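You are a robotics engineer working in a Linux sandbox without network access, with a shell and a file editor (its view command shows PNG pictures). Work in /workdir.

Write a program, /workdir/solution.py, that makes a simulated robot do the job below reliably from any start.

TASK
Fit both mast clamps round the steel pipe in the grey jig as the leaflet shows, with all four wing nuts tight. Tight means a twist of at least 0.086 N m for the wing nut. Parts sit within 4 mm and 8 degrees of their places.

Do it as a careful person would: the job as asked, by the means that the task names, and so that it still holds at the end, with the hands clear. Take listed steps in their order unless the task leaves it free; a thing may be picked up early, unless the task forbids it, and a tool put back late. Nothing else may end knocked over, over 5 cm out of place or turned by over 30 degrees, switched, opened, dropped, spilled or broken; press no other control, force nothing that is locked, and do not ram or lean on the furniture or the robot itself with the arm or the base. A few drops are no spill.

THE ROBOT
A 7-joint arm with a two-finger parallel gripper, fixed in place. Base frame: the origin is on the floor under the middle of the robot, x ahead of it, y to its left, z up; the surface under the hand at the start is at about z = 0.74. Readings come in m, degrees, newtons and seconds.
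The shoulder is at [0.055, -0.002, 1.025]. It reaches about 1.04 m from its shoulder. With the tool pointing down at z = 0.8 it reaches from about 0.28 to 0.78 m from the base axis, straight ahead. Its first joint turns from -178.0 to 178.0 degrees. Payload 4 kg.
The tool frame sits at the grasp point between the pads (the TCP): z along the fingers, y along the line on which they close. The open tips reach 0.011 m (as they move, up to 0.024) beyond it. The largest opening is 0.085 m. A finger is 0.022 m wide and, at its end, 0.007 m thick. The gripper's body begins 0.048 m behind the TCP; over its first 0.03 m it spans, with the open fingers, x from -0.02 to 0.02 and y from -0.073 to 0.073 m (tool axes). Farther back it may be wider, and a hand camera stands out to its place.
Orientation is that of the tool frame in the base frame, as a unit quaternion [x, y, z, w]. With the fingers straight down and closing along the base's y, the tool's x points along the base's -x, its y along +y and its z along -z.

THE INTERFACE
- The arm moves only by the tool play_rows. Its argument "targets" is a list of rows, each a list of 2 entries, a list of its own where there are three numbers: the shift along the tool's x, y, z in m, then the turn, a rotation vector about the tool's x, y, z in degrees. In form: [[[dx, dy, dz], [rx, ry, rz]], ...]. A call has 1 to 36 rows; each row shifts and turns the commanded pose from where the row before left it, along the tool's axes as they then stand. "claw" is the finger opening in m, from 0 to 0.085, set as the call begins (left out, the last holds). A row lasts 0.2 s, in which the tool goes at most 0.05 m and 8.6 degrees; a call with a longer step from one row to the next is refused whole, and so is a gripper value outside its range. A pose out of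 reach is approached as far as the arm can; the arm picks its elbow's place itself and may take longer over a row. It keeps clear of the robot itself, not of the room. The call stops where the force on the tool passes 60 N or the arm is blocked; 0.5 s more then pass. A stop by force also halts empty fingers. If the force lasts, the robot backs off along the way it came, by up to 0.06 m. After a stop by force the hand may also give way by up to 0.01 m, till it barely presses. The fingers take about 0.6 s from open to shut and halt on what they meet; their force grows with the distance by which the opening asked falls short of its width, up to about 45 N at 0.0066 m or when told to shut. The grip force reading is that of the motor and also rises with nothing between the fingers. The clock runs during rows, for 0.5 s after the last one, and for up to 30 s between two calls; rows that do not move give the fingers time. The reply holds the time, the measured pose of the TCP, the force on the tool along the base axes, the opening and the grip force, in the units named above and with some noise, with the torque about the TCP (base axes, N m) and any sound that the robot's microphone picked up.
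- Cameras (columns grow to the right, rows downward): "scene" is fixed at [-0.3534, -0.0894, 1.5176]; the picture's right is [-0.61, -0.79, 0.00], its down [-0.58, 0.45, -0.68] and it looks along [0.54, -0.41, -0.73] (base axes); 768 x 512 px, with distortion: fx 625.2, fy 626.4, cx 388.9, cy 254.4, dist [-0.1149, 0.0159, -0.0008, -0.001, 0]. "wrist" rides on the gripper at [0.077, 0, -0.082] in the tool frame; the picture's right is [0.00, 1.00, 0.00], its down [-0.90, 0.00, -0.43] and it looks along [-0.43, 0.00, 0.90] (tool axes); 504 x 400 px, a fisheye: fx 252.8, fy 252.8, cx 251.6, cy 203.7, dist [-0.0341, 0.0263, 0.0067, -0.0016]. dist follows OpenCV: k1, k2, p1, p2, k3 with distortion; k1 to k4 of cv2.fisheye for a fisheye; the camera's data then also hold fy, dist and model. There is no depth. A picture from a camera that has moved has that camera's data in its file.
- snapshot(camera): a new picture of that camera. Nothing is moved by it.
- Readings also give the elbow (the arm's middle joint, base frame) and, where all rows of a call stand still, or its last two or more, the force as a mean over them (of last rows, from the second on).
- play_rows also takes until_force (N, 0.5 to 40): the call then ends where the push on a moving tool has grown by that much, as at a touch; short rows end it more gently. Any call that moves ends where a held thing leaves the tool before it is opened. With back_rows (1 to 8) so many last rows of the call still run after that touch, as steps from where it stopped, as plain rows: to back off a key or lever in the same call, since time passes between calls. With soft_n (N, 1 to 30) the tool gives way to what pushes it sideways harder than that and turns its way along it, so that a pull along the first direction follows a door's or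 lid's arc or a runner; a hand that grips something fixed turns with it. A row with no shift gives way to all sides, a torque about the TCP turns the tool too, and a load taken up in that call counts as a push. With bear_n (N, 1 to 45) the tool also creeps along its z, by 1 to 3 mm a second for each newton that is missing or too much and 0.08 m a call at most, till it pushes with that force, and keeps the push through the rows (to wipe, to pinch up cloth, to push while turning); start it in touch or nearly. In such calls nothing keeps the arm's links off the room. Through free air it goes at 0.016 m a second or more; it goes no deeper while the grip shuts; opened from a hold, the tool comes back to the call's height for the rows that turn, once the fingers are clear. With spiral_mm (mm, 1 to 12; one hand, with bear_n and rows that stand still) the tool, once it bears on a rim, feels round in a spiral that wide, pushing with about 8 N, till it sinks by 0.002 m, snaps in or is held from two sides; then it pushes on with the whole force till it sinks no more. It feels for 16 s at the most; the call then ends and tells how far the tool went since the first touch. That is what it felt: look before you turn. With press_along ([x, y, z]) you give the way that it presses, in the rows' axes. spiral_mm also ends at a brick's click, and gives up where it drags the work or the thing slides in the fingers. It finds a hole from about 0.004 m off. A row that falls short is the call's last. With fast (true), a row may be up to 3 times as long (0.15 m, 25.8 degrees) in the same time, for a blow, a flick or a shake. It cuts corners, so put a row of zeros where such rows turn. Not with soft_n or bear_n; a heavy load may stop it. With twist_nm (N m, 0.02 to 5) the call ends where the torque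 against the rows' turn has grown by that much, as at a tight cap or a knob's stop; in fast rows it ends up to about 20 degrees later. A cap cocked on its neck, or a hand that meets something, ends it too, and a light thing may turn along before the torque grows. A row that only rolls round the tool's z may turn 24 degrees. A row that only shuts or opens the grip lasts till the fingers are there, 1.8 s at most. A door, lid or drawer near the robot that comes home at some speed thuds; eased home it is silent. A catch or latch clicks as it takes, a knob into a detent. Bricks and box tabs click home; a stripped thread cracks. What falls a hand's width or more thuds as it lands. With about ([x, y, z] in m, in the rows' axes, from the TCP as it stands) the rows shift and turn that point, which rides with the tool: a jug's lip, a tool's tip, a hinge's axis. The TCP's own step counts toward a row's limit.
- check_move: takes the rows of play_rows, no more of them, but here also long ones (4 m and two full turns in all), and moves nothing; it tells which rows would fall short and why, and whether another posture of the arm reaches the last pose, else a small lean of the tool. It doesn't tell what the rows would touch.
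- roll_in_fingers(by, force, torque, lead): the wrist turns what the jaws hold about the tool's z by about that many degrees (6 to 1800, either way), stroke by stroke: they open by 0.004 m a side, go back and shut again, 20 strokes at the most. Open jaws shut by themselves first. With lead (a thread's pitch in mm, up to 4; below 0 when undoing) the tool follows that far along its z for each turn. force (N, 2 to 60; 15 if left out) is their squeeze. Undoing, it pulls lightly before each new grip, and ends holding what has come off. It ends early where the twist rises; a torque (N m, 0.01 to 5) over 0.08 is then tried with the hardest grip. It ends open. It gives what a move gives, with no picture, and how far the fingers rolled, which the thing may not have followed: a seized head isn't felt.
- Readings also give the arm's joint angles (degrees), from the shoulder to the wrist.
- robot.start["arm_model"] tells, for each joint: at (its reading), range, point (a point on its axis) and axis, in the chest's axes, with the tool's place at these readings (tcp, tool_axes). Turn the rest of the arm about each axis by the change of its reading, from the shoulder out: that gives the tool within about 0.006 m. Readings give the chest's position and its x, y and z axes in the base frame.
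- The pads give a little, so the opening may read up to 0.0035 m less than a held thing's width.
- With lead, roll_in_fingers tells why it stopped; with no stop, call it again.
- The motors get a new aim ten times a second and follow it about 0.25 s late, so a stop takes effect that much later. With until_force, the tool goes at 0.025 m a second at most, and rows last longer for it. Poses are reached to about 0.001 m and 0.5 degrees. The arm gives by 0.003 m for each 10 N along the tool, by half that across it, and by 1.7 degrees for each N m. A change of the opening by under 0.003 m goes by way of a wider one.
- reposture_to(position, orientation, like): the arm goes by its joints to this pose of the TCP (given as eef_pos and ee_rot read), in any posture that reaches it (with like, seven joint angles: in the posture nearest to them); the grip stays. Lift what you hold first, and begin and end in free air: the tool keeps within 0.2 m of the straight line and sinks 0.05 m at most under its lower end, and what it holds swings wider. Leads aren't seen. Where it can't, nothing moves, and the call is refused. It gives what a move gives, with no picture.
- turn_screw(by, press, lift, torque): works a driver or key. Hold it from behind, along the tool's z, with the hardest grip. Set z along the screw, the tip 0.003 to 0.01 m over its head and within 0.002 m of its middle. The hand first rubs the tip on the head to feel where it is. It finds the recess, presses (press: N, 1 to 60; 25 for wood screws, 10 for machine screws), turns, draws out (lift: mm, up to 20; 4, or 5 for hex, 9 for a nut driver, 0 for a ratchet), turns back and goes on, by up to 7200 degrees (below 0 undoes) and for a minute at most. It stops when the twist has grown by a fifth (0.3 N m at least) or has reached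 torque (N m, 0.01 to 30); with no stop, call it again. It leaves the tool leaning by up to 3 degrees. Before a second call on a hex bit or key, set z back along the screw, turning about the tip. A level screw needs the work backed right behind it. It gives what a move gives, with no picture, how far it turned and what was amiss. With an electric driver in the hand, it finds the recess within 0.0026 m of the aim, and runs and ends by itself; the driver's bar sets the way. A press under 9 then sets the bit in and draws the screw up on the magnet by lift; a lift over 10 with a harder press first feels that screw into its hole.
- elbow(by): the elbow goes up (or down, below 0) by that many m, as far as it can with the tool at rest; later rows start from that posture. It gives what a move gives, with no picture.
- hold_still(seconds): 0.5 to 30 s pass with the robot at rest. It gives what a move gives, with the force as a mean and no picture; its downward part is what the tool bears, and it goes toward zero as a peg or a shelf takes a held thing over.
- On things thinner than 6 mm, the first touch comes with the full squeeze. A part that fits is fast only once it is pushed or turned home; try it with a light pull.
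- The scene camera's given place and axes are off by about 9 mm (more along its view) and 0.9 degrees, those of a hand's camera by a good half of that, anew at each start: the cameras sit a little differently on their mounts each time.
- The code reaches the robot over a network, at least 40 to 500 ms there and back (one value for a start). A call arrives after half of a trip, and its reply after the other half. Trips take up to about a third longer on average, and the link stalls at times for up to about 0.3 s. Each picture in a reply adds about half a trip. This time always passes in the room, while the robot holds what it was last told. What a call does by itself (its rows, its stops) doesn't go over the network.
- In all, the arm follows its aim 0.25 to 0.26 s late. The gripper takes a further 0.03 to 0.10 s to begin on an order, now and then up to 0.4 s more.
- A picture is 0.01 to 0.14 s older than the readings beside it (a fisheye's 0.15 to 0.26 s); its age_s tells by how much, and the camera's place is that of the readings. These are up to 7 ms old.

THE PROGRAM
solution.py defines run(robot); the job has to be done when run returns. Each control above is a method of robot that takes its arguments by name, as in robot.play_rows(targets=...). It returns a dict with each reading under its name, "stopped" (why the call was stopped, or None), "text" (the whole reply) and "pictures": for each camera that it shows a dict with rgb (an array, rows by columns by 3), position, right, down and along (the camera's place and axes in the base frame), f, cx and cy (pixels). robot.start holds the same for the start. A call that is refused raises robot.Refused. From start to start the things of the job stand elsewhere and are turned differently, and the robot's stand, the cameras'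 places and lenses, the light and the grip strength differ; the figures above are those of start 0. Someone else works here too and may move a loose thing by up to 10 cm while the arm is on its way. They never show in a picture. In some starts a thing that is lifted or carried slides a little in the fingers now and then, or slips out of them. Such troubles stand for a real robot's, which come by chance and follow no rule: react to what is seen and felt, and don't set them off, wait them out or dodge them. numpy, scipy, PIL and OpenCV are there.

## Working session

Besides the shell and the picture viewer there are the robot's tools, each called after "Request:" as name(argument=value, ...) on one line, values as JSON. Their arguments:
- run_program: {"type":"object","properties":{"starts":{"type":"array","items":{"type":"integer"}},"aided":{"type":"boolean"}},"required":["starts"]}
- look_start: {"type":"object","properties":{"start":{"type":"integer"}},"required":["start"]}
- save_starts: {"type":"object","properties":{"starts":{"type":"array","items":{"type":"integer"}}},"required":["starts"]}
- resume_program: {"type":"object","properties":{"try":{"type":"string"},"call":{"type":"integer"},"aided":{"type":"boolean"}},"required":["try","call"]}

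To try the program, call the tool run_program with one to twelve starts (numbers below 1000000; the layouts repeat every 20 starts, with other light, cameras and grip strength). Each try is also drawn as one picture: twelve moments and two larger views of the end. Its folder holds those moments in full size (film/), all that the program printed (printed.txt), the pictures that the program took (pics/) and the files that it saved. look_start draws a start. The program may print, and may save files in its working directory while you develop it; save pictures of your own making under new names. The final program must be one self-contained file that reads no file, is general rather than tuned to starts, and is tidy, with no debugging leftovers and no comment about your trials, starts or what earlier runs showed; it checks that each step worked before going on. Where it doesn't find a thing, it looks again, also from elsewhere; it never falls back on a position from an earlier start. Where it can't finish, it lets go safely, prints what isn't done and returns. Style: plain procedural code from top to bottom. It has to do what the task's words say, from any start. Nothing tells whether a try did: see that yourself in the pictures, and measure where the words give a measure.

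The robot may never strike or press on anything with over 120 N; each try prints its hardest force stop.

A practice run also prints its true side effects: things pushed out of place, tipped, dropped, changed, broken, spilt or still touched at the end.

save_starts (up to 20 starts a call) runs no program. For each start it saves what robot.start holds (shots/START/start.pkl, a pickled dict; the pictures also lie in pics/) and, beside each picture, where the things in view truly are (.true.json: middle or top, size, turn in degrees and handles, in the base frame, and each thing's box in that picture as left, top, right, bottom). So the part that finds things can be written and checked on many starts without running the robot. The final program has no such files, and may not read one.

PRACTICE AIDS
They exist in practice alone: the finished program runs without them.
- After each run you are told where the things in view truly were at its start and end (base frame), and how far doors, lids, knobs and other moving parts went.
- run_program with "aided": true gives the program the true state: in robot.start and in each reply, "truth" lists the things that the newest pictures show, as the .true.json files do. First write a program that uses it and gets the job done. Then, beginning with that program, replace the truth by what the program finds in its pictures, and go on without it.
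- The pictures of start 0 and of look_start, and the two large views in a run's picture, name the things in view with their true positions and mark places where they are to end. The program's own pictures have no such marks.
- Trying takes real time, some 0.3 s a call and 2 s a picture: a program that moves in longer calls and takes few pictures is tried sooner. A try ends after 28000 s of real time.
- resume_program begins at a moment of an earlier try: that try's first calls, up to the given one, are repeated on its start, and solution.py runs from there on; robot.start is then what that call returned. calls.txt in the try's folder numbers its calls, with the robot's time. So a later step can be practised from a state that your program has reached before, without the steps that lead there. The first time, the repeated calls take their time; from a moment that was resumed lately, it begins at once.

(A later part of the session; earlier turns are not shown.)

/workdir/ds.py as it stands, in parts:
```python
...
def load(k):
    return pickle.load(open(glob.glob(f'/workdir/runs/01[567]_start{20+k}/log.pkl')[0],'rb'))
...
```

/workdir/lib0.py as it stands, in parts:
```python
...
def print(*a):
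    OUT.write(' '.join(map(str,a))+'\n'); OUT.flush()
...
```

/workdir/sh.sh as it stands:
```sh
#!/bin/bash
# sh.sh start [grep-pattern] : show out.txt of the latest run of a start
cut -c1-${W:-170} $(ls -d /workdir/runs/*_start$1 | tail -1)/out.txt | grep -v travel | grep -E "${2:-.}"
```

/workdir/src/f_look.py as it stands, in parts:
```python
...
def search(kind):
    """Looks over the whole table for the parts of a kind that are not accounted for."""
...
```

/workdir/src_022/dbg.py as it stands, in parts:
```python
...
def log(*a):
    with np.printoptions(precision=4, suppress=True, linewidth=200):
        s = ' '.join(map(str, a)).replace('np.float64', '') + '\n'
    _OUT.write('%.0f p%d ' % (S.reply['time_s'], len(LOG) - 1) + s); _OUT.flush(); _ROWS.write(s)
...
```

Request:
run_program(starts=[42,53,54,55,56,57,58,59], aided=true)

```text
start 42: the program ran to its end; ended at 1789 s after 933 calls; force stops 0; side effects: none; picture: runs/026_start42/film.png
truly, at the start (base frame, m): grey clamp jig middle [0.52, -0.143, 0.773], turned 154.0 degrees; short steel pipe middle [0.695, 0.194, 0.77], turned -84.0 degrees; u-bolt middle [0.59, 0.235, 0.758], turned -174.0 degrees; pipe saddle middle [0.709, -0.105, 0.752], turned 23.0 degrees; u-bolt middle [0.6, 0.132, 0.758], turned -174.0 degrees; pipe saddle middle [0.463, -0.358, 0.752], turned 157.0 degrees; wing nut middle [0.628, 0.017, 0.75], turned -124.0 degrees; wing nut middle [0.525, -0.277, 0.75], turned 127.0 degrees; wing nut middle [0.788, -0.442, 0.75], turned -105.0 degrees; wing nut middle [0.557, -0.529, 0.75], turned 1.0 degrees; red pipe tray middle [0.64, 0.188, 0.749], turned -84.0 degrees; teal t-shirt middle [0.777, 0.419, 0.777]
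truly, at the end (base frame, m): grey clamp jig middle [0.52, -0.143, 0.773], turned 154.0 degrees; short steel pipe middle [0.519, -0.142, 0.784], turned 154.0 degrees; u-bolt middle [0.567, -0.166, 0.79], turned 154.0 degrees; pipe saddle middle [0.473, -0.119, 0.807], turned 154.0 degrees; u-bolt middle [0.473, -0.12, 0.79], turned 153.0 degrees; pipe saddle middle [0.566, -0.166, 0.807], turned -26.0 degrees; wing nut middle [0.486, -0.095, 0.828], turned 161.0 degrees; wing nut middle [0.461, -0.146, 0.83], turned 17.0 degrees; wing nut middle [0.579, -0.141, 0.829], turned -139.0 degrees; wing nut middle [0.554, -0.193, 0.828], turned 177.0 degrees; red saddle tray middle [0.658, -0.38, 0.746], turned -90.0 degrees; mast clamps leaflet middle [0.884, -0.168, 0.873], turned -92.0 degrees
492.1 a move was stopped: stopped in row 1: the held thing left the tool; the commanded pose is now the measured one
Both clamps are fitted and tight.

start 53: the program ran to its end; ended at 1476 s after 819 calls; force stops 0; side effects: none; picture: runs/026_start53/film.png
truly, at the start (base frame, m): grey clamp jig middle [0.531, 0.1, 0.773], turned -163.0 degrees; short steel pipe middle [0.671, 0.427, 0.77], turned -89.0 degrees; u-bolt middle [0.57, 0.477, 0.758], turned -179.0 degrees; pipe saddle middle [0.623, -0.121, 0.756], turned -10.0 degrees; u-bolt middle [0.572, 0.373, 0.758], turned -179.0 degrees; pipe saddle middle [0.438, -0.138, 0.752], turned 2.0 degrees; wing nut middle [0.72, 0.22, 0.75], turned -89.0 degrees; wing nut middle [0.724, -0.206, 0.75], turned 33.0 degrees; wing nut middle [0.637, -0.216, 0.754], turned 61.0 degrees; wing nut middle [0.463, -0.039, 0.75], turned -104.0 degrees; red saddle tray middle [0.608, -0.13, 0.746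], turned -90.0 degrees
truly, at the end (base frame, m): grey clamp jig middle [0.531, 0.1, 0.773], turned -163.0 degrees; short steel pipe middle [0.531, 0.1, 0.784], turned -164.0 degrees; u-bolt middle [0.481, 0.085, 0.79], turned -164.0 degrees; pipe saddle middle [0.482, 0.086, 0.807], turned 16.0 degrees; u-bolt middle [0.581, 0.115, 0.79], turned -164.0 degrees; pipe saddle middle [0.581, 0.115, 0.807], turned 16.0 degrees; wing nut middle [0.489, 0.059, 0.83], turned -9.0 degrees; wing nut middle [0.473, 0.114, 0.828], turned -148.0 degrees; wing nut middle [0.589, 0.089, 0.83], turned -50.0 degrees; wing nut middle [0.573, 0.143, 0.828], turned -135.0 degrees; mast clamps leaflet middle [0.846, 0.164, 0.873], turned -92.0 degrees; red saddle tray middle [0.608, -0.13, 0.746], turned -90.0 degrees; red pipe tray middle [0.616, 0.426, 0.749], turned -89.0 degrees
Both clamps are fitted and tight.

start 54: the program ran to its end; ended at 1603 s after 825 calls; force stops 0; side effects: none; picture: runs/026_start54/film.png
truly, at the start (base frame, m): grey clamp jig middle [0.318, 0.356, 0.773], turned 131.0 degrees; short steel pipe middle [0.092, 0.527, 0.764], turned 151.0 degrees; u-bolt middle [0.126, 0.684, 0.758], turned -135.0 degrees; pipe saddle middle [0.423, 0.236, 0.754], turned 143.0 degrees; u-bolt middle [0.2, 0.61, 0.758], turned -135.0 degrees; pipe saddle middle [0.678, 0.309, 0.755], turned 131.0 degrees; wing nut middle [0.66, 0.211, 0.754], turned -115.0 degrees; wing nut middle [0.641, 0.098, 0.75], turned -141.0 degrees; wing nut middle [0.51, 0.369, 0.75], turned 82.0 degrees; wing nut middle [0.488, 0.206, 0.75], turned -14.0 degrees; red pipe tray middle [0.195, 0.679, 0.749], turned -45.0 degrees
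truly, at the end (base frame, m): grey clamp jig middle [0.318, 0.356, 0.773], turned 131.0 degrees; short steel pipe middle [0.318, 0.356, 0.784], turned 131.0 degrees; u-bolt middle [0.352, 0.316, 0.79], turned 130.0 degrees; pipe saddle middle [0.283, 0.396, 0.807], turned 131.0 degrees; u-bolt middle [0.284, 0.395, 0.79], turned 131.0 degrees; pipe saddle middle [0.352, 0.317, 0.807], turned 131.0 degrees; wing nut middle [0.374, 0.335, 0.828], turned -77.0 degrees; wing nut middle [0.33, 0.298, 0.829], turned 67.0 degrees; wing nut middle [0.305, 0.414, 0.828], turned 134.0 degrees; wing nut middle [0.262, 0.377, 0.829], turned 52.0 degrees; red saddle tray middle [0.593, 0.267, 0.746], turned -45.0 degrees; mast clamps leaflet middle [0.58, 0.614, 0.873], turned -47.0 degrees
Both clamps are fitted and tight.

start 55: the program ran to its end; ended at 1406 s after 798 calls; force stops 0; side effects: none; picture: runs/026_start55/film.png
truly, at the start (base frame, m): grey clamp jig middle [0.655, 0.048, 0.773], turned -6.0 degrees; short steel pipe middle [0.798, 0.281, 0.77], turned -73.0 degrees; u-bolt middle [0.686, 0.302, 0.758], turned -163.0 degrees; pipe saddle middle [0.595, -0.252, 0.752], turned -44.0 degrees; u-bolt middle [0.716, 0.203, 0.758], turned -163.0 degrees; pipe saddle middle [0.621, -0.437, 0.752], turned 42.0 degrees; wing nut middle [0.862, -0.118, 0.75], turned 82.0 degrees; wing nut middle [0.729, -0.234, 0.754], turned 83.0 degrees; wing nut middle [0.638, -0.073, 0.75], turned 31.0 degrees; wing nut middle [0.577, -0.166, 0.75], turned -115.0 degrees; red saddle tray middle [0.77, -0.293, 0.746], turned -93.0 degrees
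truly, at the end (base frame, m): grey clamp jig middle [0.655, 0.048, 0.773], turned -6.0 degrees; short steel pipe middle [0.655, 0.048, 0.784], turned -6.0 degrees; u-bolt middle [0.707, 0.043, 0.79], turned -6.0 degrees; pipe saddle middle [0.604, 0.053, 0.807], turned -6.0 degrees; u-bolt middle [0.604, 0.054, 0.79], turned -6.0 degrees; pipe saddle middle [0.708, 0.043, 0.807], turned 174.0 degrees; wing nut middle [0.71, 0.072, 0.828], turned 128.0 degrees; wing nut middle [0.704, 0.015, 0.829], turned -29.0 degrees; wing nut middle [0.607, 0.081, 0.829], turned 126.0 degrees; wing nut middle [0.6, 0.025, 0.828], turned -4.0 degrees; red pipe tray middle [0.745, 0.265, 0.749], turned -73.0 degrees
Both clamps are fitted and tight.

start 56: the program ran to its end; ended at 1578 s after 846 calls; force stops 0; side effects: none; picture: runs/026_start56/film.png
truly, at the start (base frame, m): grey clamp jig middle [0.466, 0.215, 0.773], turned 113.0 degrees; short steel pipe middle [0.615, 0.463, 0.77], turned -93.0 degrees; u-bolt middle [0.516, 0.519, 0.758], turned 177.0 degrees; pipe saddle middle [0.585, -0.081, 0.756], turned 158.0 degrees; u-bolt middle [0.512, 0.415, 0.758], turned 177.0 degrees; pipe saddle middle [0.402, -0.162, 0.752], turned 27.0 degrees; wing nut middle [0.605, -0.171, 0.754], turned -142.0 degrees; wing nut middle [0.696, -0.029, 0.75], turned 57.0 degrees; wing nut middle [0.646, 0.119, 0.75], turned 82.0 degrees; wing nut middle [0.413, -0.004, 0.75], turned 146.0 degrees; red saddle tray middle [0.558, -0.08, 0.746], turned -90.0 degrees; mast clamps leaflet middle [0.789, 0.231, 0.873], turned -90.0 degrees; blue shorts middle [0.682, -0.309, 0.772]
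truly, at the end (base frame, m): grey clamp jig middle [0.466, 0.215, 0.773], turned 113.0 degrees; short steel pipe middle [0.466, 0.214, 0.784], turned -68.0 degrees; u-bolt middle [0.486, 0.167, 0.79], turned 112.0 degrees; pipe saddle middle [0.486, 0.167, 0.807], turned 112.0 degrees; u-bolt middle [0.446, 0.263, 0.79], turned 112.0 degrees; pipe saddle middle [0.446, 0.263, 0.807], turned 112.0 degrees; wing nut middle [0.472, 0.273, 0.829], turned -1.0 degrees; wing nut middle [0.514, 0.178, 0.827], turned -59.0 degrees; wing nut middle [0.461, 0.157, 0.83], turned -138.0 degrees; wing nut middle [0.419, 0.252, 0.828], turned 66.0 degrees; mast clamps leaflet middle [0.789, 0.231, 0.873], turned -90.0 degrees; red saddle tray middle [0.558, -0.08, 0.746], turned -90.0 degrees; red pipe tray middle [0.56, 0.465, 0.749], turned -93.0 degrees
Both clamps are fitted and tight.

start 57: the program ran to its end; ended at 1658 s after 862 calls; force stops 0; side effects: none; picture: runs/026_start57/film.png
truly, at the start (base frame, m): grey clamp jig middle [0.534, -0.016, 0.773], turned -33.0 degrees; short steel pipe middle [0.649, 0.289, 0.77], turned -88.0 degrees; u-bolt middle [0.547, 0.337, 0.758], turned -178.0 degrees; pipe saddle middle [0.659, -0.304, 0.756], turned -70.0 degrees; u-bolt middle [0.551, 0.233, 0.758], turned -178.0 degrees; pipe saddle middle [0.432, -0.189, 0.752], turned 121.0 degrees; wing nut middle [0.691, -0.082, 0.75], turned -179.0 degrees; wing nut middle [0.471, -0.317, 0.75], turned -68.0 degrees; wing nut middle [0.681, -0.155, 0.75], turned -17.0 degrees; wing nut middle [0.747, -0.328, 0.75], turned 39.0 degrees; red saddle tray middle [0.608, -0.28, 0.746], turned -90.0 degrees; mast clamps leaflet middle [0.842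, -0.007, 0.873], turned -92.0 degrees
truly, at the end (base frame, m): grey clamp jig middle [0.534, -0.016, 0.773], turned -33.0 degrees; short steel pipe middle [0.534, -0.016, 0.784], turned 147.0 degrees; u-bolt middle [0.577, -0.045, 0.79], turned -34.0 degrees; pipe saddle middle [0.577, -0.045, 0.807], turned 147.0 degrees; u-bolt middle [0.491, 0.013, 0.79], turned 146.0 degrees; pipe saddle middle [0.491, 0.013, 0.807], turned 147.0 degrees; wing nut middle [0.507, 0.037, 0.828], turned 129.0 degrees; wing nut middle [0.475, -0.01, 0.83], turned -161.0 degrees; wing nut middle [0.561, -0.068, 0.829], turned 14.0 degrees; wing nut middle [0.593, -0.021, 0.829], turned 120.0 degrees; red saddle tray middle [0.608, -0.28, 0.746], turned -90.0 degrees; mast clamps leaflet middle [0.842, -0.007, 0.873], turned -92.0 degrees; red pipe tray middle [0.594, 0.287, 0.749], turned -88.0 degrees
1211.2 the nut has moved
Both clamps are fitted and tight.

start 58: the program ran to its end; ended at 1588 s after 798 calls; force stops 0; side effects: none; picture: runs/026_start58/film.png
truly, at the start (base frame, m): grey clamp jig middle [0.593, -0.128, 0.773], turned -90.0 degrees; short steel pipe middle [0.642, 0.185, 0.77], turned -79.0 degrees; u-bolt middle [0.533, 0.217, 0.758], turned -169.0 degrees; pipe saddle middle [0.403, -0.372, 0.752], turned 31.0 degrees; u-bolt middle [0.553, 0.115, 0.758], turned -169.0 degrees; pipe saddle middle [0.623, -0.456, 0.756], turned 88.0 degrees; wing nut middle [0.522, 0.013, 0.75], turned 30.0 degrees; wing nut middle [0.76, -0.327, 0.75], turned 4.0 degrees; wing nut middle [0.47, -0.266, 0.75], turned 45.0 degrees; wing nut middle [0.482, -0.382, 0.75], turned 16.0 degrees; red saddle tray middle [0.608, -0.38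, 0.746], turned -90.0 degrees
truly, at the end (base frame, m): grey clamp jig middle [0.593, -0.128, 0.773], turned -90.0 degrees; short steel pipe middle [0.593, -0.128, 0.784], turned -90.0 degrees; u-bolt middle [0.594, -0.18, 0.79], turned 89.0 degrees; pipe saddle middle [0.592, -0.076, 0.807], turned 90.0 degrees; u-bolt middle [0.593, -0.076, 0.79], turned 90.0 degrees; pipe saddle middle [0.594, -0.18, 0.807], turned 90.0 degrees; wing nut middle [0.563, -0.076, 0.828], turned -158.0 degrees; wing nut middle [0.622, -0.18, 0.829], turned 127.0 degrees; wing nut middle [0.62, -0.076, 0.829], turned 154.0 degrees; wing nut middle [0.565, -0.18, 0.829], turned -170.0 degrees; mast clamps leaflet middle [0.825, -0.06, 0.873], turned -89.0 degrees; red saddle tray middle [0.608, -0.38, 0.746], turned -90.0 degrees; red pipe tray middle [0.59, 0.176, 0.749], turned -80.0 degrees
Both clamps are fitted and tight.

start 59: the program ran to its end; ended at 1454 s after 772 calls; force stops 0; side effects: none; picture: runs/026_start59/film.png
truly, at the start (base frame, m): grey clamp jig middle [0.514, -0.013, 0.773], turned 180.0 degrees; short steel pipe middle [0.662, 0.311, 0.77], turned -85.0 degrees; u-bolt middle [0.557, 0.353, 0.758], turned -175.0 degrees; pipe saddle middle [0.666, -0.185, 0.756], turned -90.0 degrees; u-bolt middle [0.566, 0.25, 0.758], turned -175.0 degrees; pipe saddle middle [0.494, -0.27, 0.752], turned 165.0 degrees; wing nut middle [0.704, 0.046, 0.75], turned 60.0 degrees; wing nut middle [0.593, -0.273, 0.754], turned -133.0 degrees; wing nut middle [0.695, -0.229, 0.754], turned -148.0 degrees; wing nut middle [0.591, -0.387, 0.75], turned 167.0 degrees; red pipe tray middle [0.607, 0.306, 0.749], turned -85.0 degrees
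truly, at the end (base frame, m): grey clamp jig middle [0.514, -0.013, 0.773], turned 180.0 degrees; short steel pipe middle [0.515, -0.013, 0.784], turned 179.0 degrees; u-bolt middle [0.462, -0.012, 0.79], turned 179.0 degrees; pipe saddle middle [0.462, -0.012, 0.807], turned -1.0 degrees; u-bolt middle [0.566, -0.014, 0.79], turned 179.0 degrees; pipe saddle middle [0.567, -0.013, 0.807], turned 179.0 degrees; wing nut middle [0.565, -0.041, 0.83], turned 135.0 degrees; wing nut middle [0.567, 0.016, 0.828], turned 34.0 degrees; wing nut middle [0.461, -0.041, 0.829], turned -35.0 degrees; wing nut middle [0.463, 0.016, 0.829], turned -156.0 degrees; red saddle tray middle [0.628, -0.23, 0.746], turned -90.0 degrees; mast clamps leaflet middle [0.846, 0.052, 0.873], turned -92.0 degrees
Both clamps are fitted and tight.
```

```bash
cd /workdir; for s in 42 53 54 55 56 57 58 59; do echo -n "$s: "; awk '/## tighten_nut/{printf " |"; f=1} f&&/stroke/{gsub(/[][,]/,""); printf " %s%s(%s)", $4, ($5=="True"?"*":""), $8}' runs/026_start$s/out.txt; echo; done; ./sh.sh 42 'SETB|search'; ./sh.sh 57 'SETB|search|before grip nut'
```

```text
42:  | 22*(0.0) | 17*(-0.01) | 37*(-0.01) | 17*(0.0) | 6*(-0.03) | 4*(0.01) | 4*(-0.02) | 7*(-0.01)
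53:  | 29*(0.01) | 13*(-0.02) | 41*(0.05) | 14*(0.03) | 5*(0.03) | 7*(0.0) | 5*(0.01) | 6*(-0.01)
54:  | 61*(0.0) | 8*(0.0) | 41*(0.04) | 9*(0.01) | 11*(-0.03) | 4*(0.02) | 4*(-0.02) | 5*(0.02)
55:  | 63*(0.04) | 10*(-0.02) | 83*(0.0) | 11*(-0.01) | 4*(-0.04) | 7*(0.01) | 8*(0.0) | 6*(-0.02)
56:  | 27*(0.0) | 12*(0.01) | 36*(0.05) | 12*(0.0) | 4*(0.0) | 8*(0.0) | 5*(-0.01) | 6*(0.0)
57:  | 28*(0.07) | 14*(0.0) | 36*(0.02) | 10*(0.01) | 12*(-0.02) | 6*(-0.01) | 3*(-0.01) | 6*(-0.02)
58:  | 27*(0.05) | 11*(0.02) | 31*(0.07) | 15*(0.01) | 4*(-0.01) | 6*(0.0) | 2*(-0.01) | 7*(0.02)
59:  | 25*(0.06) | 14*(-0.02) | 38*(0.07) | 16*(-0.03) | 3*(-0.01) | 7*(0.0) | 3*(0.01) | 5*(0.02)
492 p49 SETBACK a move was stopped: stopped in row 1: the held thing left the tool; the commanded pose is now the measured one
589 p66 before grip nut 0.8 0.79 vs [-0.1  0.7  0.1] tilt 0
763 p73 before grip nut 0.79 0.77 vs [ 0.2  0.  -0.1] tilt 0
964 p80 before grip nut 0.82 0.78 vs [0.  0.2 0.3] tilt 0
1014 p84 before grip nut 0.75 0.69 vs [ 0.  -0.4  0.9] tilt 0
1211 p91 before grip nut 0.53 0.03 vs [-81.  -21.7   0.5] tilt 0
1211 p91 SETBACK the nut has moved
1277 p98 before grip nut 0.76 0.77 vs [0.4 0.6 0.2] tilt 0
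1322 p102 before grip nut 0.76 0.73 vs [-0.1 -0.1 -0.2] tilt 0
```

View /workdir/runs/026_start56/film.png

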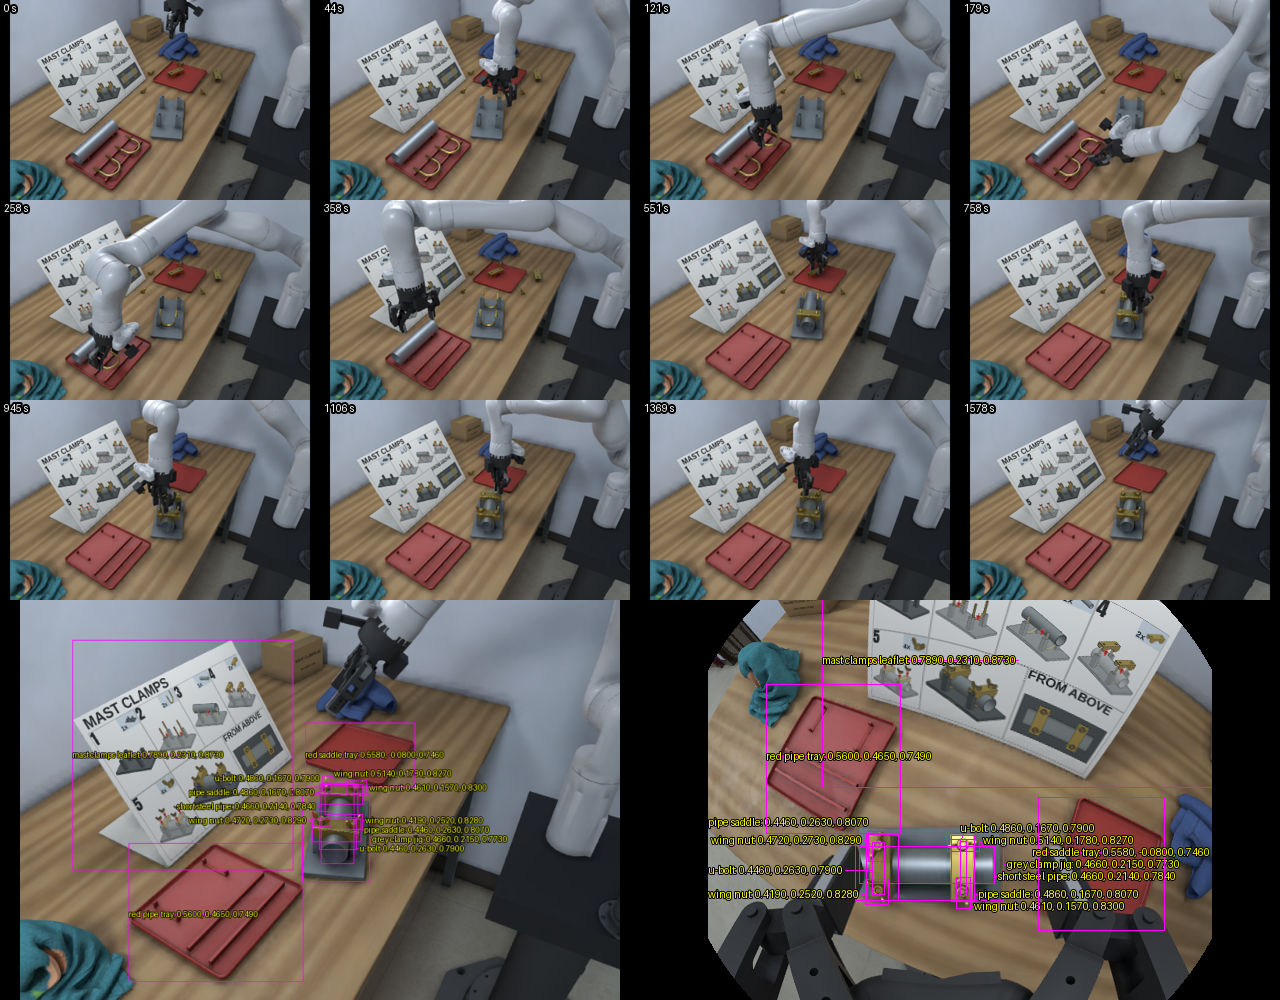

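```bash
cd /workdir; grep stroke runs/026_start56/out.txt | tail -9 | cut -c1-120; for s in 42 53 54 55 56 57 58 59; do echo -n "$s: "; awk '/## tighten_nut/{printf " |"; f=1} f&&/stroke/{gsub(/[][,]/,""); printf " %s%s(%s)", $4, ($5=="True"?"*":""), $8}' runs/026_start$s/out.txt; echo; done | head -0; grep -B1 -A3 "torque grew" runs/026_start56/rows.txt | tail -12 | cut -c1-420
```

```text
1375 p96 stroke 123 True [0.02, -0.02, -0.02] [1.0, -0.5, -0.3] 0.0192 78.8
1400 p97 stroke 27 True [0.04, 0.0, 0.0] [-1.5, 0.3, 0.3] 0.0187 79.2
1419 p98 stroke 12 True [0.03, 0.0, 0.01] [-0.1, 0.3, 0.1] 0.0185 78.9
1442 p99 stroke 36 True [0.02, 0.02, 0.05] [0.2, 1.1, -0.5] 0.0192 79.1
1462 p100 stroke 12 True [-0.01, 0.01, 0.0] [0.6, -0.4, 0.4] 0.0189 78.8
1481 p101 stroke 4 True [0.02, -0.02, 0.0] [-0.1, 0.7, -0.6] 0.0187 79.1
1502 p102 stroke 8 True [-0.04, 0.03, 0.0] [-0.5, -0.7, -0.3] 0.0188 78.9
1526 p103 stroke 5 True [-0.04, 0.01, -0.01] [0.4, 0.7, -0.1] 0.0187 79.1
1546 p104 stroke 6 True [-0.02, -0.03, 0.0] [0.9, -0.8, -0.9] 0.019 78.7
--
    1523.7 rows 2 {} [0.4607, 0.1556, 0.8511] e [0.1 0.1 0.1] [0.  0.  0.2] F [0.2, -0.2, 0.5] [0.0, 0.03, 0.02] op 0.0475 q [ 38  32  24 107 -17  46  10] [ 21  30   0 106   0  44  -7] 
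    1525.6 rows 21 {'claw': 0.019, 'twist_nm': 0.17} [0.4603, 0.1558, 0.8508] e [-0.3  0.3  0.3] [   0.1   -0.1 -138.3] F [0.4, 0.7, -0.1] [-0.04, 0.01, -0.01] op 0.0187 q [ 38  32  25 107 -18  46   6] [ 21  30   0 106   0  44 -12] stopped in row 6: the torque grew by the amount asked; the commanded pose is now the measured one
stroke 5 True [-0.04, 0.01, -0.01] [0.4, 0.7, -0.1] 0.0187 79.1
    1526.5 rows 1 {} [0.4601, 0.1561, 0.8508] e [-0.2  0.3  0. ] [ 0. -0. -0.] F [-0.8, -0.9, 0.4] [0.01, 0.02, -0.01] op 0.0187 q [ 36  31  22 107 -16  45  15] [ 21  30   0 106   0  44   0] 
    1527.9 rows 2 {'claw': 0.048} [0.4601, 0.1561, 0.8509] e [-0.2  0.3  0.1] [ 0.  -0.   0.1] F [-0.5, 0.8, -0.9] [0.01, -0.01, 0.0] op 0.0476 q [ 36  31  22 107 -16  45  15] [ 21  30   0 106   0  44   0] mean force: [-0.15, 0.08, 0.07]
--
    1544.5 rows 2 {} [0.5138, 0.179, 0.8509] e [0.1 0.4 0.2] [ 0.1 -0.1  0.1] F [0.5, 0.4, -0.1] [0.01, 0.0, 0.02] op 0.0476 q [23 36  2 94 -2 50 76] [22 36  0 94  0 50 74] 
    1546.5 rows 26 {'claw': 0.019, 'twist_nm': 0.17} [0.514, 0.1787, 0.8508] e [0.3 0.1 0.8] [  -0.1   -0.4 -173.7] F [0.9, -0.8, -0.9] [-0.02, -0.03, 0.0] op 0.019 q [24 36  5 94 -4 50 71] [21 36  0 94  0 50 68] stopped in row 6: the torque grew by the amount asked; the commanded pose is now the measured one
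stroke 6 True [-0.02, -0.03, 0.0] [0.9, -0.8, -0.9] 0.019 78.7
    1547.5 rows 1 {} [0.514, 0.1781, 0.8511] e [ 0.  -0.6  0.3] [-0.2 -0.   0.1] F [-0.7, -0.2, 0.5] [0.0, -0.02, 0.02] op 0.019 q [22 36  1 94 -1 50 81] [21 36  0 94  0 50 80] 
    1548.8 rows 2 {'claw': 0.048} [0.514, 0.1783, 0.8511] e [ 0.  -0.4  0.3] [-0.  -0.   0.2] F [0.4, -0.2, 0.8] [0.0, -0.01, -0.01] op 0.0476 q [22 36  2 94 -1 50 81] [21 36  0 94  0 50 80] mean force: [-0.09, -0.02, 0.19]
```

```bash
cd /workdir; grep -B6 -A12 SETBACK runs/026_start42/out.txt | cut -c1-170; grep -h -B3 "left the tool" runs/026_start42/rows.txt | cut -c1-150 | head -8
```

```text
458 p46 travel 9 0.03 0.019 top 0.865
463 p47 travel 7 0.03 0.019 top 0.837
467 p48 located saddle [ 0.4627 -0.3587  0.7638] [0. 0. 1.] 0.85 [0.9  0.91] vs [-0.3 -0.6 -0.2] tilt 0
467 p48 chosen saddle 0.028 0.6 True [-42.  48.   0.  85.  -0.  47. -71.]
467 p48 travel 29 0.03 0.019 top 0.837
477 p49 before grip saddle 0.91 0.94 vs [-0.5 -0.5  0.1] tilt 0
492 p49 SETBACK a move was stopped: stopped in row 1: the held thing left the tool; the commanded pose is now the measured one
497 p49 ## fit_saddle (1,)
499 p49 travel 10 0.03 0.019 top 0.885
503 p50 travel 11 0.03 0.019 top 0.889
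508 p51 jig [-0.3 -0.   0. ] -0.05 0.85 0.85 [0.82 0.86]
508 p51 legs [52.1 -1.5 88.3] [-0.    -0.039  0.999] 0.77 vs [-0.2 -0.6  0.9] tilt 2
510 p51 travel 8 0.0286 0.019 top 0.886
513 p52 travel 5 0.03 0.019 top 0.836
517 p53 located saddle [ 0.7088 -0.1045  0.7645] [0.   0.01 1.  ] 0.81 [0.97 0.94] vs [-0.3  0.5  0.5] tilt 0
517 p53 chosen saddle 0.028 0.6 True [ -9.  62.   0.  52.   0.  66. -58.]
521 p53 travel 12 0.03 0.019 top 0.836
525 p54 before grip saddle 0.95 0.96 vs [-0.3  0.4  0.4] tilt 0
539 p55 hold saddle 0.0281 0.88 0.88 [-0.1  0.   0.1] [ 0.   0.3 -0. ] vs [-0.1  0.2  0.3] tilt 0
    487.6 rows 2 {} [0.4623, -0.3591, 0.7819] e [-3.  -0.6  0.2] [ 0.1 -0.2  0.3] F [0.5, 0.1, 0.1] [0.0, -0.02, 0.0] op 0.0453 q [-20  53  40  87 -39
    489.2 rows 3 {'claw': 0.018000000000000002} [0.4622, -0.359, 0.7818] e [-3.1 -0.5  0.1] [ 0.1 -0.2  0.3] F [0.5, 0.5, -0.3] [-0.02, -0.01, 0.0] op
    491.0 rows 5 {} [0.4623, -0.3583, 0.8166] e [-3.   0.2 -0.1] [ 0.1 -0.2  0.3] F [-0.3, 0.1, -0.4] [-0.03, 0.03, 0.0] op 0.0179 q [-19  50  41  86 
    492.1 rows 1 {} [0.462, -0.3583, 0.8161] e [-3.3  0.2 -0.6] [ 0.1 -0.2  0.3] F [0.0, -0.5, -0.8] [0.0, 0.0, 0.01] op 0.0179 q [-19  50  41  86 -36
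SETBACK a move was stopped: stopped in row 1: the held thing left the tool; the commanded pose is now the measured one
```

```bash
cd /workdir; python - <<'EOF'
import glob,re
for f in sorted(glob.glob('runs/02[0-9]_start*/rows.txt')):
    L=open(f).read().split('\n'); t0=None; kind=None; p0=None
    for i,l in enumerate(L):
        if l.startswith('chosen'): kind=l.split()[1]+' '+l.split()[2][:6]; t0=None; armed=True
        m=re.match(r"\s+([\d.]+) rows (\d+) (\{.*?\}) (\[.*?\])",l)
        if m and kind and "'claw'" in m[3] and m[2]=='3' and t0 is None: t0=float(m[1]); p0=m[4]
        if m and 'left the tool' in l and 'twist' not in l and t0 and float(m[1])-t0<60:
            print(f.split('/')[1],kind,'after %.1f s'%(float(m[1])-t0),p0,'->',m[4],'rows',m[2],re.search(r'row \d+',l)[0])
        if 'slipped out' in l: print(f.split('/')[1],l)
EOF
grep -h "^[0-9]* p[0-9]* hold" runs/02[2-6]*/out.txt | awk '{ if ($7-$6>0.1) print }' | cut -c1-150 | head -20; ls runs | tail -50 | tr '\n' ' '
```

```text
021_start25 pipe 0.048 after 2.8 s [0.8019, 0.2906, 0.78] -> [0.8016, 0.2904, 0.8151] rows 1 row 1
022_start21 nut 0.0155 after 8.5 s [0.7753, -0.17, 0.7701] -> [0.5195, -0.298, 0.8066] rows 2 row 2
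022_start25 bolt 0.065 after 1.4 s [0.6994, 0.3411, 0.776] -> [0.6989, 0.3404, 0.7871] rows 5 row 4
023_start47 saddle 0.082 after 3.0 s [0.7538, -0.3333, 0.7717] -> [0.7536, -0.3338, 0.8059] rows 1 row 1
023_start47 saddle 0.028 after 7.1 s [0.7618, -0.3203, 0.785] -> [0.6113, -0.1983, 0.8706] rows 19 row 9
025_start63 nut 0.038 after 4.9 s [0.6685, -0.0112, 0.7633] -> [0.5917, -0.2227, 0.8308] rows 16 row 9
025_start64 nut 0.038 after 12.6 s [0.5214, 0.2993, 0.7632] -> [0.5114, 0.3848, 0.7615] rows 11 row 11
026_start42 saddle 0.028 after 2.9 s [0.4622, -0.359, 0.7818] -> [0.462, -0.3583, 0.8161] rows 1 row 1
397 p39 hold pipe 0.0473 0.6 0.71 [0.3 0.2 2. ] [-0.   0.3  0. ] vs [ 0.3 -0.1  0.3] tilt 7
456 p47 hold saddle 0.0283 0.69 0.79 [0.2 0.2 1.5] [-0.  -0.6 -0. ] vs [-0.1 -0.1 -0.1] tilt 0
206 p23 hold bolt 0.0646 0.58 0.9 [ 0.4 -0.  -0.9] [ 0.  -7.3  0. ] vs [ 0.1 -4.   0.8] tilt 8
748 p81 hold nut 0.0155 0.57 0.72 [-0.1  0.  -2.2] [ 0.  -0.3  0. ] vs [ 0.7 -0.8 -0.6] tilt 0
756 p82 hold nut 0.0155 0.45 0.64 [ 1.   0.1 -2.2] [-0.   8.6  0. ] vs [-1.2  0.1 -1. ] tilt 1
360 p38 hold pipe 0.0473 0.75 0.91 [ 1.6 -0.1  2. ] [0.  1.9 0. ] vs [-0.  -1.4  0.7] tilt 8
1161 p91 hold nut 0.0376 0.69 0.79 [ 0.7  0.  -2.3] [-0.  0.  0.] vs [-0.6 -0.3 -2. ] tilt 0
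211 p26 hold bolt 0.0651 0.78 0.93 [0.6 0.1 0.3] [ 0.  -0.9  0. ] vs [ 1.4 -0.7  1.1] tilt 90
1034 p92 hold nut 0.0158 0.57 0.68 [ 1.   0.1 -1.4] [0.  8.7 0. ] vs [ 0.6  0.2 -1. ] tilt 0
1041 p93 hold nut 0.0158 0.47 0.66 [-0.  -0.  -0.4] [0.  8.6 0. ] vs [-0.3  0.3 -0.8] tilt 0
395 p42 hold pipe 0.0477 0.59 0.78 [1.3 0.2 2.1] [ 0.   0.5 -0. ] vs [ 0.1 -0.1  0.4] tilt 7
186 p18 hold bolt 0.0647 0.49 0.9 [ 2.6 -0.2 -2.3] [  0.  -17.9  -0. ] vs [0.2 0.9 9.8] tilt 73
406 p39 hold pipe 0.0475 0.38 0.62 [0.5 0.1 6.6] [ 0.  3. -0.] vs [-0.2  0.2  2.3] tilt 6
474 p48 hold saddle 0.0277 0.6 0.92 [-0.1 -0.2  4. ] [-0.  -0.6 -0. ] vs [ 0.3 -0.1  2.3] tilt 1
541 p57 hold saddle 0.028 0.63 0.93 [ 0.4 -0.2  2.9] [-0.  -0.7  0. ] vs [0.4 0.2 2.2] tilt 4
423 p39 hold pipe 0.0476 0.06 0.72 [-1.  -0.2  7.8] [ 0.  0. -0.] vs [ 1.3 -0.2  7.7] tilt 8
344 p39 hold pipe 0.0471 0.55 0.67 [0.7 0.  4.5] [ 0.   2.9 -0. ] vs [0.3 0.4 1.4] tilt 8
1131 p96 hold nut 0.0155 0.6 0.71 [ 0.4 -0.1 -0.3] [ 0.  11.9  0. ] vs [ 0.1  0.2 -0.2] tilt 0
961 p85 hold nut 0.0158 0.57 0.69 [ 0.4 -0.  -1.2] [ 0. 12.  0.] vs [ 0.7 -0.4  0.2] tilt 0
234 p30 hold bolt 0.0649 0.72 0.84 [-0.9 -0.  -1.5] [ 0.  -0.7  0. ] vs [-0.9 -0.4 -0.2] tilt 1
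017_start33 017_start34 017_start35 017_start36 017_start37 017_start38 017_start39 018_start20 018_start21 018_start22 018_start23 019_start20 020_start20 020_start22 021_start20 021_start22 021_start23 021_start25 021_start34 022_start20 022_start21 022_start23 022_start24 022_start25 022_start34 023_start46 023_start47 023_start48 023_start49 023_start50 023_start51 023_start52 024_start46 024_start50 024_start52 024_start68 024_start69 024_start88 024_start89 025_start63 025_start64 025_start68 026_start42 026_start53 026_start54 026_start55 026_start56 026_start57 026_start58 026_start59 
```

```bash
cd /workdir; cat > endstate.py <<'EOF'
import glob,pickle,sys,numpy as np
np.set_printoptions(precision=1,suppress=True,linewidth=200)
for f in sorted(sum([glob.glob(f'runs/{r}_start*/log.pkl') for r in sys.argv[1:]],[])):
    L=pickle.load(open(f,'rb'))['LOG']; T=L[-1]['truth']
    if not T: continue
    j=[t for t in T if 'jig' in t['name']]
    if not j: continue
    j=j[0]; a=np.radians(j['yaw']); R=np.array([[np.cos(a),-np.sin(a),0],[np.sin(a),np.cos(a),0],[0,0,1]])
    o=f.split('/')[1][4:]; worst=0
    for n,nom in (('steel pipe',(0,0,44)),('u-bolt',(52,0,49.8)),('pipe saddle',(52,0,67)),('wing nut',(52,28.5,88.7))):
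        for t in T:
            if n in t['name']:
                d=(np.array(t['centre'])-[*j['centre'][:2],.74])@R*1e3; d=d-np.array(nom)*[np.sign(d[0]),np.sign(d[1]),1]
                o+=' %s%s'%(n.split()[-1][0],d if n!='u-bolt' else '')+('t%d'%t['tilt'] if n in('u-bolt','pipe saddle') else ''); worst=max(worst,np.linalg.norm(d))
    print(o.replace('  ',' ').replace('[ ','['),'WORST %.1f'%worst)
EOF
python endstate.py 022 026; python -c "
import pickle;L=pickle.load(open('runs/026_start56/log.pkl','rb'))['LOG'];print([t for t in L[-1]['truth'] if 'nut' in t['name']][0])"
```

```text
start20 p[0.8 0.6 0. ] ut2 ut2 s[0.8 1.5 0. ]t2 s[0.2 0.5 0. ]t2 n[0.7 1.2 -0.7] n[-0.1 1.2 1.3] n[-0.3 1.6 1.3] n[0.5 1.6 -0.7] WORST 2.1
start21 p[0. 0. 0.] ut1 ut1 s[-0. -0. 0.]t0 s[-0. 0. 0.]t0 n[1. -1.5 0.3] n[-0. -1.5 -0.7] n[-0. -0.5 0.3] n[1. -0.5 0.3] WORST 1.8
start23 p[-1. 0. 0.] ut2 ut2 s[-1. -0.1 0. ]t2 s[0. -0.8 0. ]t1 n[-0.1 -0.7 0.3] n[1. -1.3 0.3] n[-0.1 -0.7 -0.7] n[-0. -1.3 -0.7] WORST 1.7
start24 p[-1.  0.3 0. ] ut2 ut3 s[0.5 -1.  0. ]t3 s[0.2 -0.3 0. ]t2 n[0.4 -2.3 1.3] n[0.2 -1.6 1.3] n[-0.1 -1.6 -1.7] n[-0.6 -1.8 -0.7] WORST 2.7
start25 p[0. 0. 0.] ut2 ut1 s[-0.2 -0.2 0. ]t1 s[-0.1 -0.8 0. ]t1 n[0.6 -0.2 0.3] n[0. -1.1 -0.7] n[-0. -0.4 -0.7] n[0.3 -1.8 0.3] WORST 1.8
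start34 p[0. 0. 0.] ut1 ut1 s[1.2 0.2 0. ]t1 s[0.3 -0.1 0. ]t1 n[-0.6 0. -0.7] n[0.4 0.5 0.3] n[-0.4 -0.5 -0.7] n[-0.1 -0.8 0.3] WORST 1.2
start42 p[1.3 -0.5 0. ] ut2 ut1 s[0.8 -1.  0. ]t2 s[0.6 0.5 0. ]t2 n[-0.4 0.3 -0.7] n[-0.3 0.1 1.3] n[-0.2 0.8 0.3] n[-0.5 1.5 -0.7] WORST 1.8
start53 p[0. 0. 0.] ut2 ut2 s[-1. -0.9 0. ]t2 s[-0.2 0.3 0. ]t2 n[0.2 -1.6 1.3] n[-0.6 -1.8 -0.7] n[-0.2 -1.  1.3] n[-0.7 -0.3 -0.7] WORST 2.1
start54 p[0. 0. 0.] ut0 ut0 s[1.2 0.2 0. ]t1 s[0.3 -0.1 0. ]t1 n[-0.6 0. -0.7] n[0.4 0.5 0.3] n[0.3 0.3 -0.7] n[0.6 -0.  0.3] WORST 1.2
start55 p[0. 0. 0.] ut1 ut1 s[0.8 -0.4 0. ]t1 s[1.2 0.6 0. ]t1 n[0.2 1.1 -0.7] n[0.2 0.8 0.3] n[0.8 -0.7 0.3] n[-0.3 -0.1 -0.7] WORST 1.4
start56 p[-0.9 0.4 0. ] ut3 ut2 s[0. 0.3 0. ]t3 s[-0. -0.3 0. ]t1 n[-1.  0.3 0.3] n[-0.8 -1.2 -1.7] n[0.6 -1.2 1.3] n[0.4 0.3 -0.7] WORST 2.2
start57 p[0. 0. 0.] ut1 ut2 s[-0.1 -0.9 0. ]t0 s[0.1 0.9 0. ]t2 n[0.5 1.2 -0.7] n[-0.7 1.4 1.3] n[-1. -0.4 0.3] n[0.2 -0.6 0.3] WORST 2.1
start58 p[0. 0. 0.] ut0 ut2 s[-0. -1. 0.]t1 s[-0. 1. 0.]t0 n[-0. -1.5 -0.7] n[-0.  0.5 0.3] n[-0. -1.5 0.3] n[-0.  0.5 0.3] WORST 1.7
start59 p[-1. -0. 0.] ut0 ut2 s[-0. -1. 0.]t0 s[-1. -0. 0.]t2 n[1. -0.5 1.3] n[-1. -0.5 -0.7] n[1. -0.5 0.3] n[-1. -0.5 0.3] WORST 1.7
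{'name': 'wing nut', 'centre': [0.472, 0.273, 0.829], 'size': [0.038, 0.016, 0.019], 'yaw': -1.0, 'tilt': 1, 'foot_top_z': [0.819, 0.84]}
```

```bash
cd /workdir; for f in runs/02[236]_start*/out.txt; do echo -n "$(echo $f | sed 's/.*start//; s/\/.*//'): "; grep -E " legs |## " $f | sed -E 's/.*## ([a-z_]+) \((-?1)?.*/#\1\2/; s/.*legs \[ *(-?)[0-9.]+ +([-0-9.]+) .*/\2/' | tr '\n' ' ' | sed -E 's/#(survey|fit_pipe|tighten_nut-?1|check_assembly|withdraw) //g; s/#fit_bolt/B/g; s/#fit_saddle/S/g; s/#fit_nut/N/g; s/([BSN])1 /\1+/g; s/([BSN])-1 /\1~/g'; echo; done
```

```text
20: B+-0.9 B~1.4 S+0.8 S~1. N+0.9 N+1.6 N~0.1 N~1.2 
21: B+0.4 B~0.7 S+1.1 S~-0.5 N+0.6 N+0.8 N~0.4 N~1.6 N~0.9 
23: B+0.4 B~1.5 S+-0. S~0.2 N+-0.4 N+0.7 N~1.1 N~2.1 
24: B+0.4 B~1. S+0.4 S~0.4 N+0.1 N+0.6 N~0.3 N~0.5 
25: B+-1. B~B~-1. S+-0.9 S~-0.2 N+-1.7 N+0.3 N~-0.7 N~0.6 
34: B+-0.4 B~-0.1 S+-1.5 S~-0.5 N+-1.9 N+-1.4 N~-1.6 N~-1.3 
46: B+B+B+B+-0.2 B~B~B~B~B~
47: B+-0.4 B~-1.2 S+-0.5 S~-1.5 S~-1.4 S~-1.4 S~-1.6 S~-1.6 
48: B+-0.6 B~0.3 S+-0.6 S~-1. N+-1. N+0.1 N~-1.6 N~0.3 
49: B+-1.3 B~-1. S+-1. S~-1.5 N+-2. N+-0.1 N~-0.9 N~-1.2 
50: B+B+B+B+B+
51: B+-0.4 B~0.6 S+0.9 S~-1.1 N+0.8 N+0.1 N~0.2 N~0.6 
52: 
42: B+-0.4 B~1. S+-1.6 S+-1.5 S~-0.5 N+-0.1 N+-1.6 N~-0.6 N~0.5 
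53: B+-0. B~1.7 S+0.2 S~1.2 N+1.6 N+0.8 N~2. N~2.2 
54: B+-0.6 B~0.7 S+-0.8 S~-1.2 N+-0.8 N+0.9 N~-0.5 N~0.5 
55: B+-1.1 B~0.3 S+-1.1 S~-0.5 N+-1.5 N+-0. N~-0.5 N~-0.7 
56: B+-0.8 B~-1. S+0.2 S~-1.8 N+-1.2 N+0.3 N~-1.3 N~-1.3 
57: B+0.5 B~0.5 S+-1.4 S~0.4 N+-2.1 N+-2.6 N~-1.5 N~-1.7 N~-1.2 
58: B+-0.9 B~1.5 S+0.2 S~1.5 N+-0.7 N+0.4 N~0.1 N~0.5 
59: B+-0.8 B~0.6 S+-0.5 S~1.1 N+-0.2 N+1.6 N~1.5 N~1.5 
```

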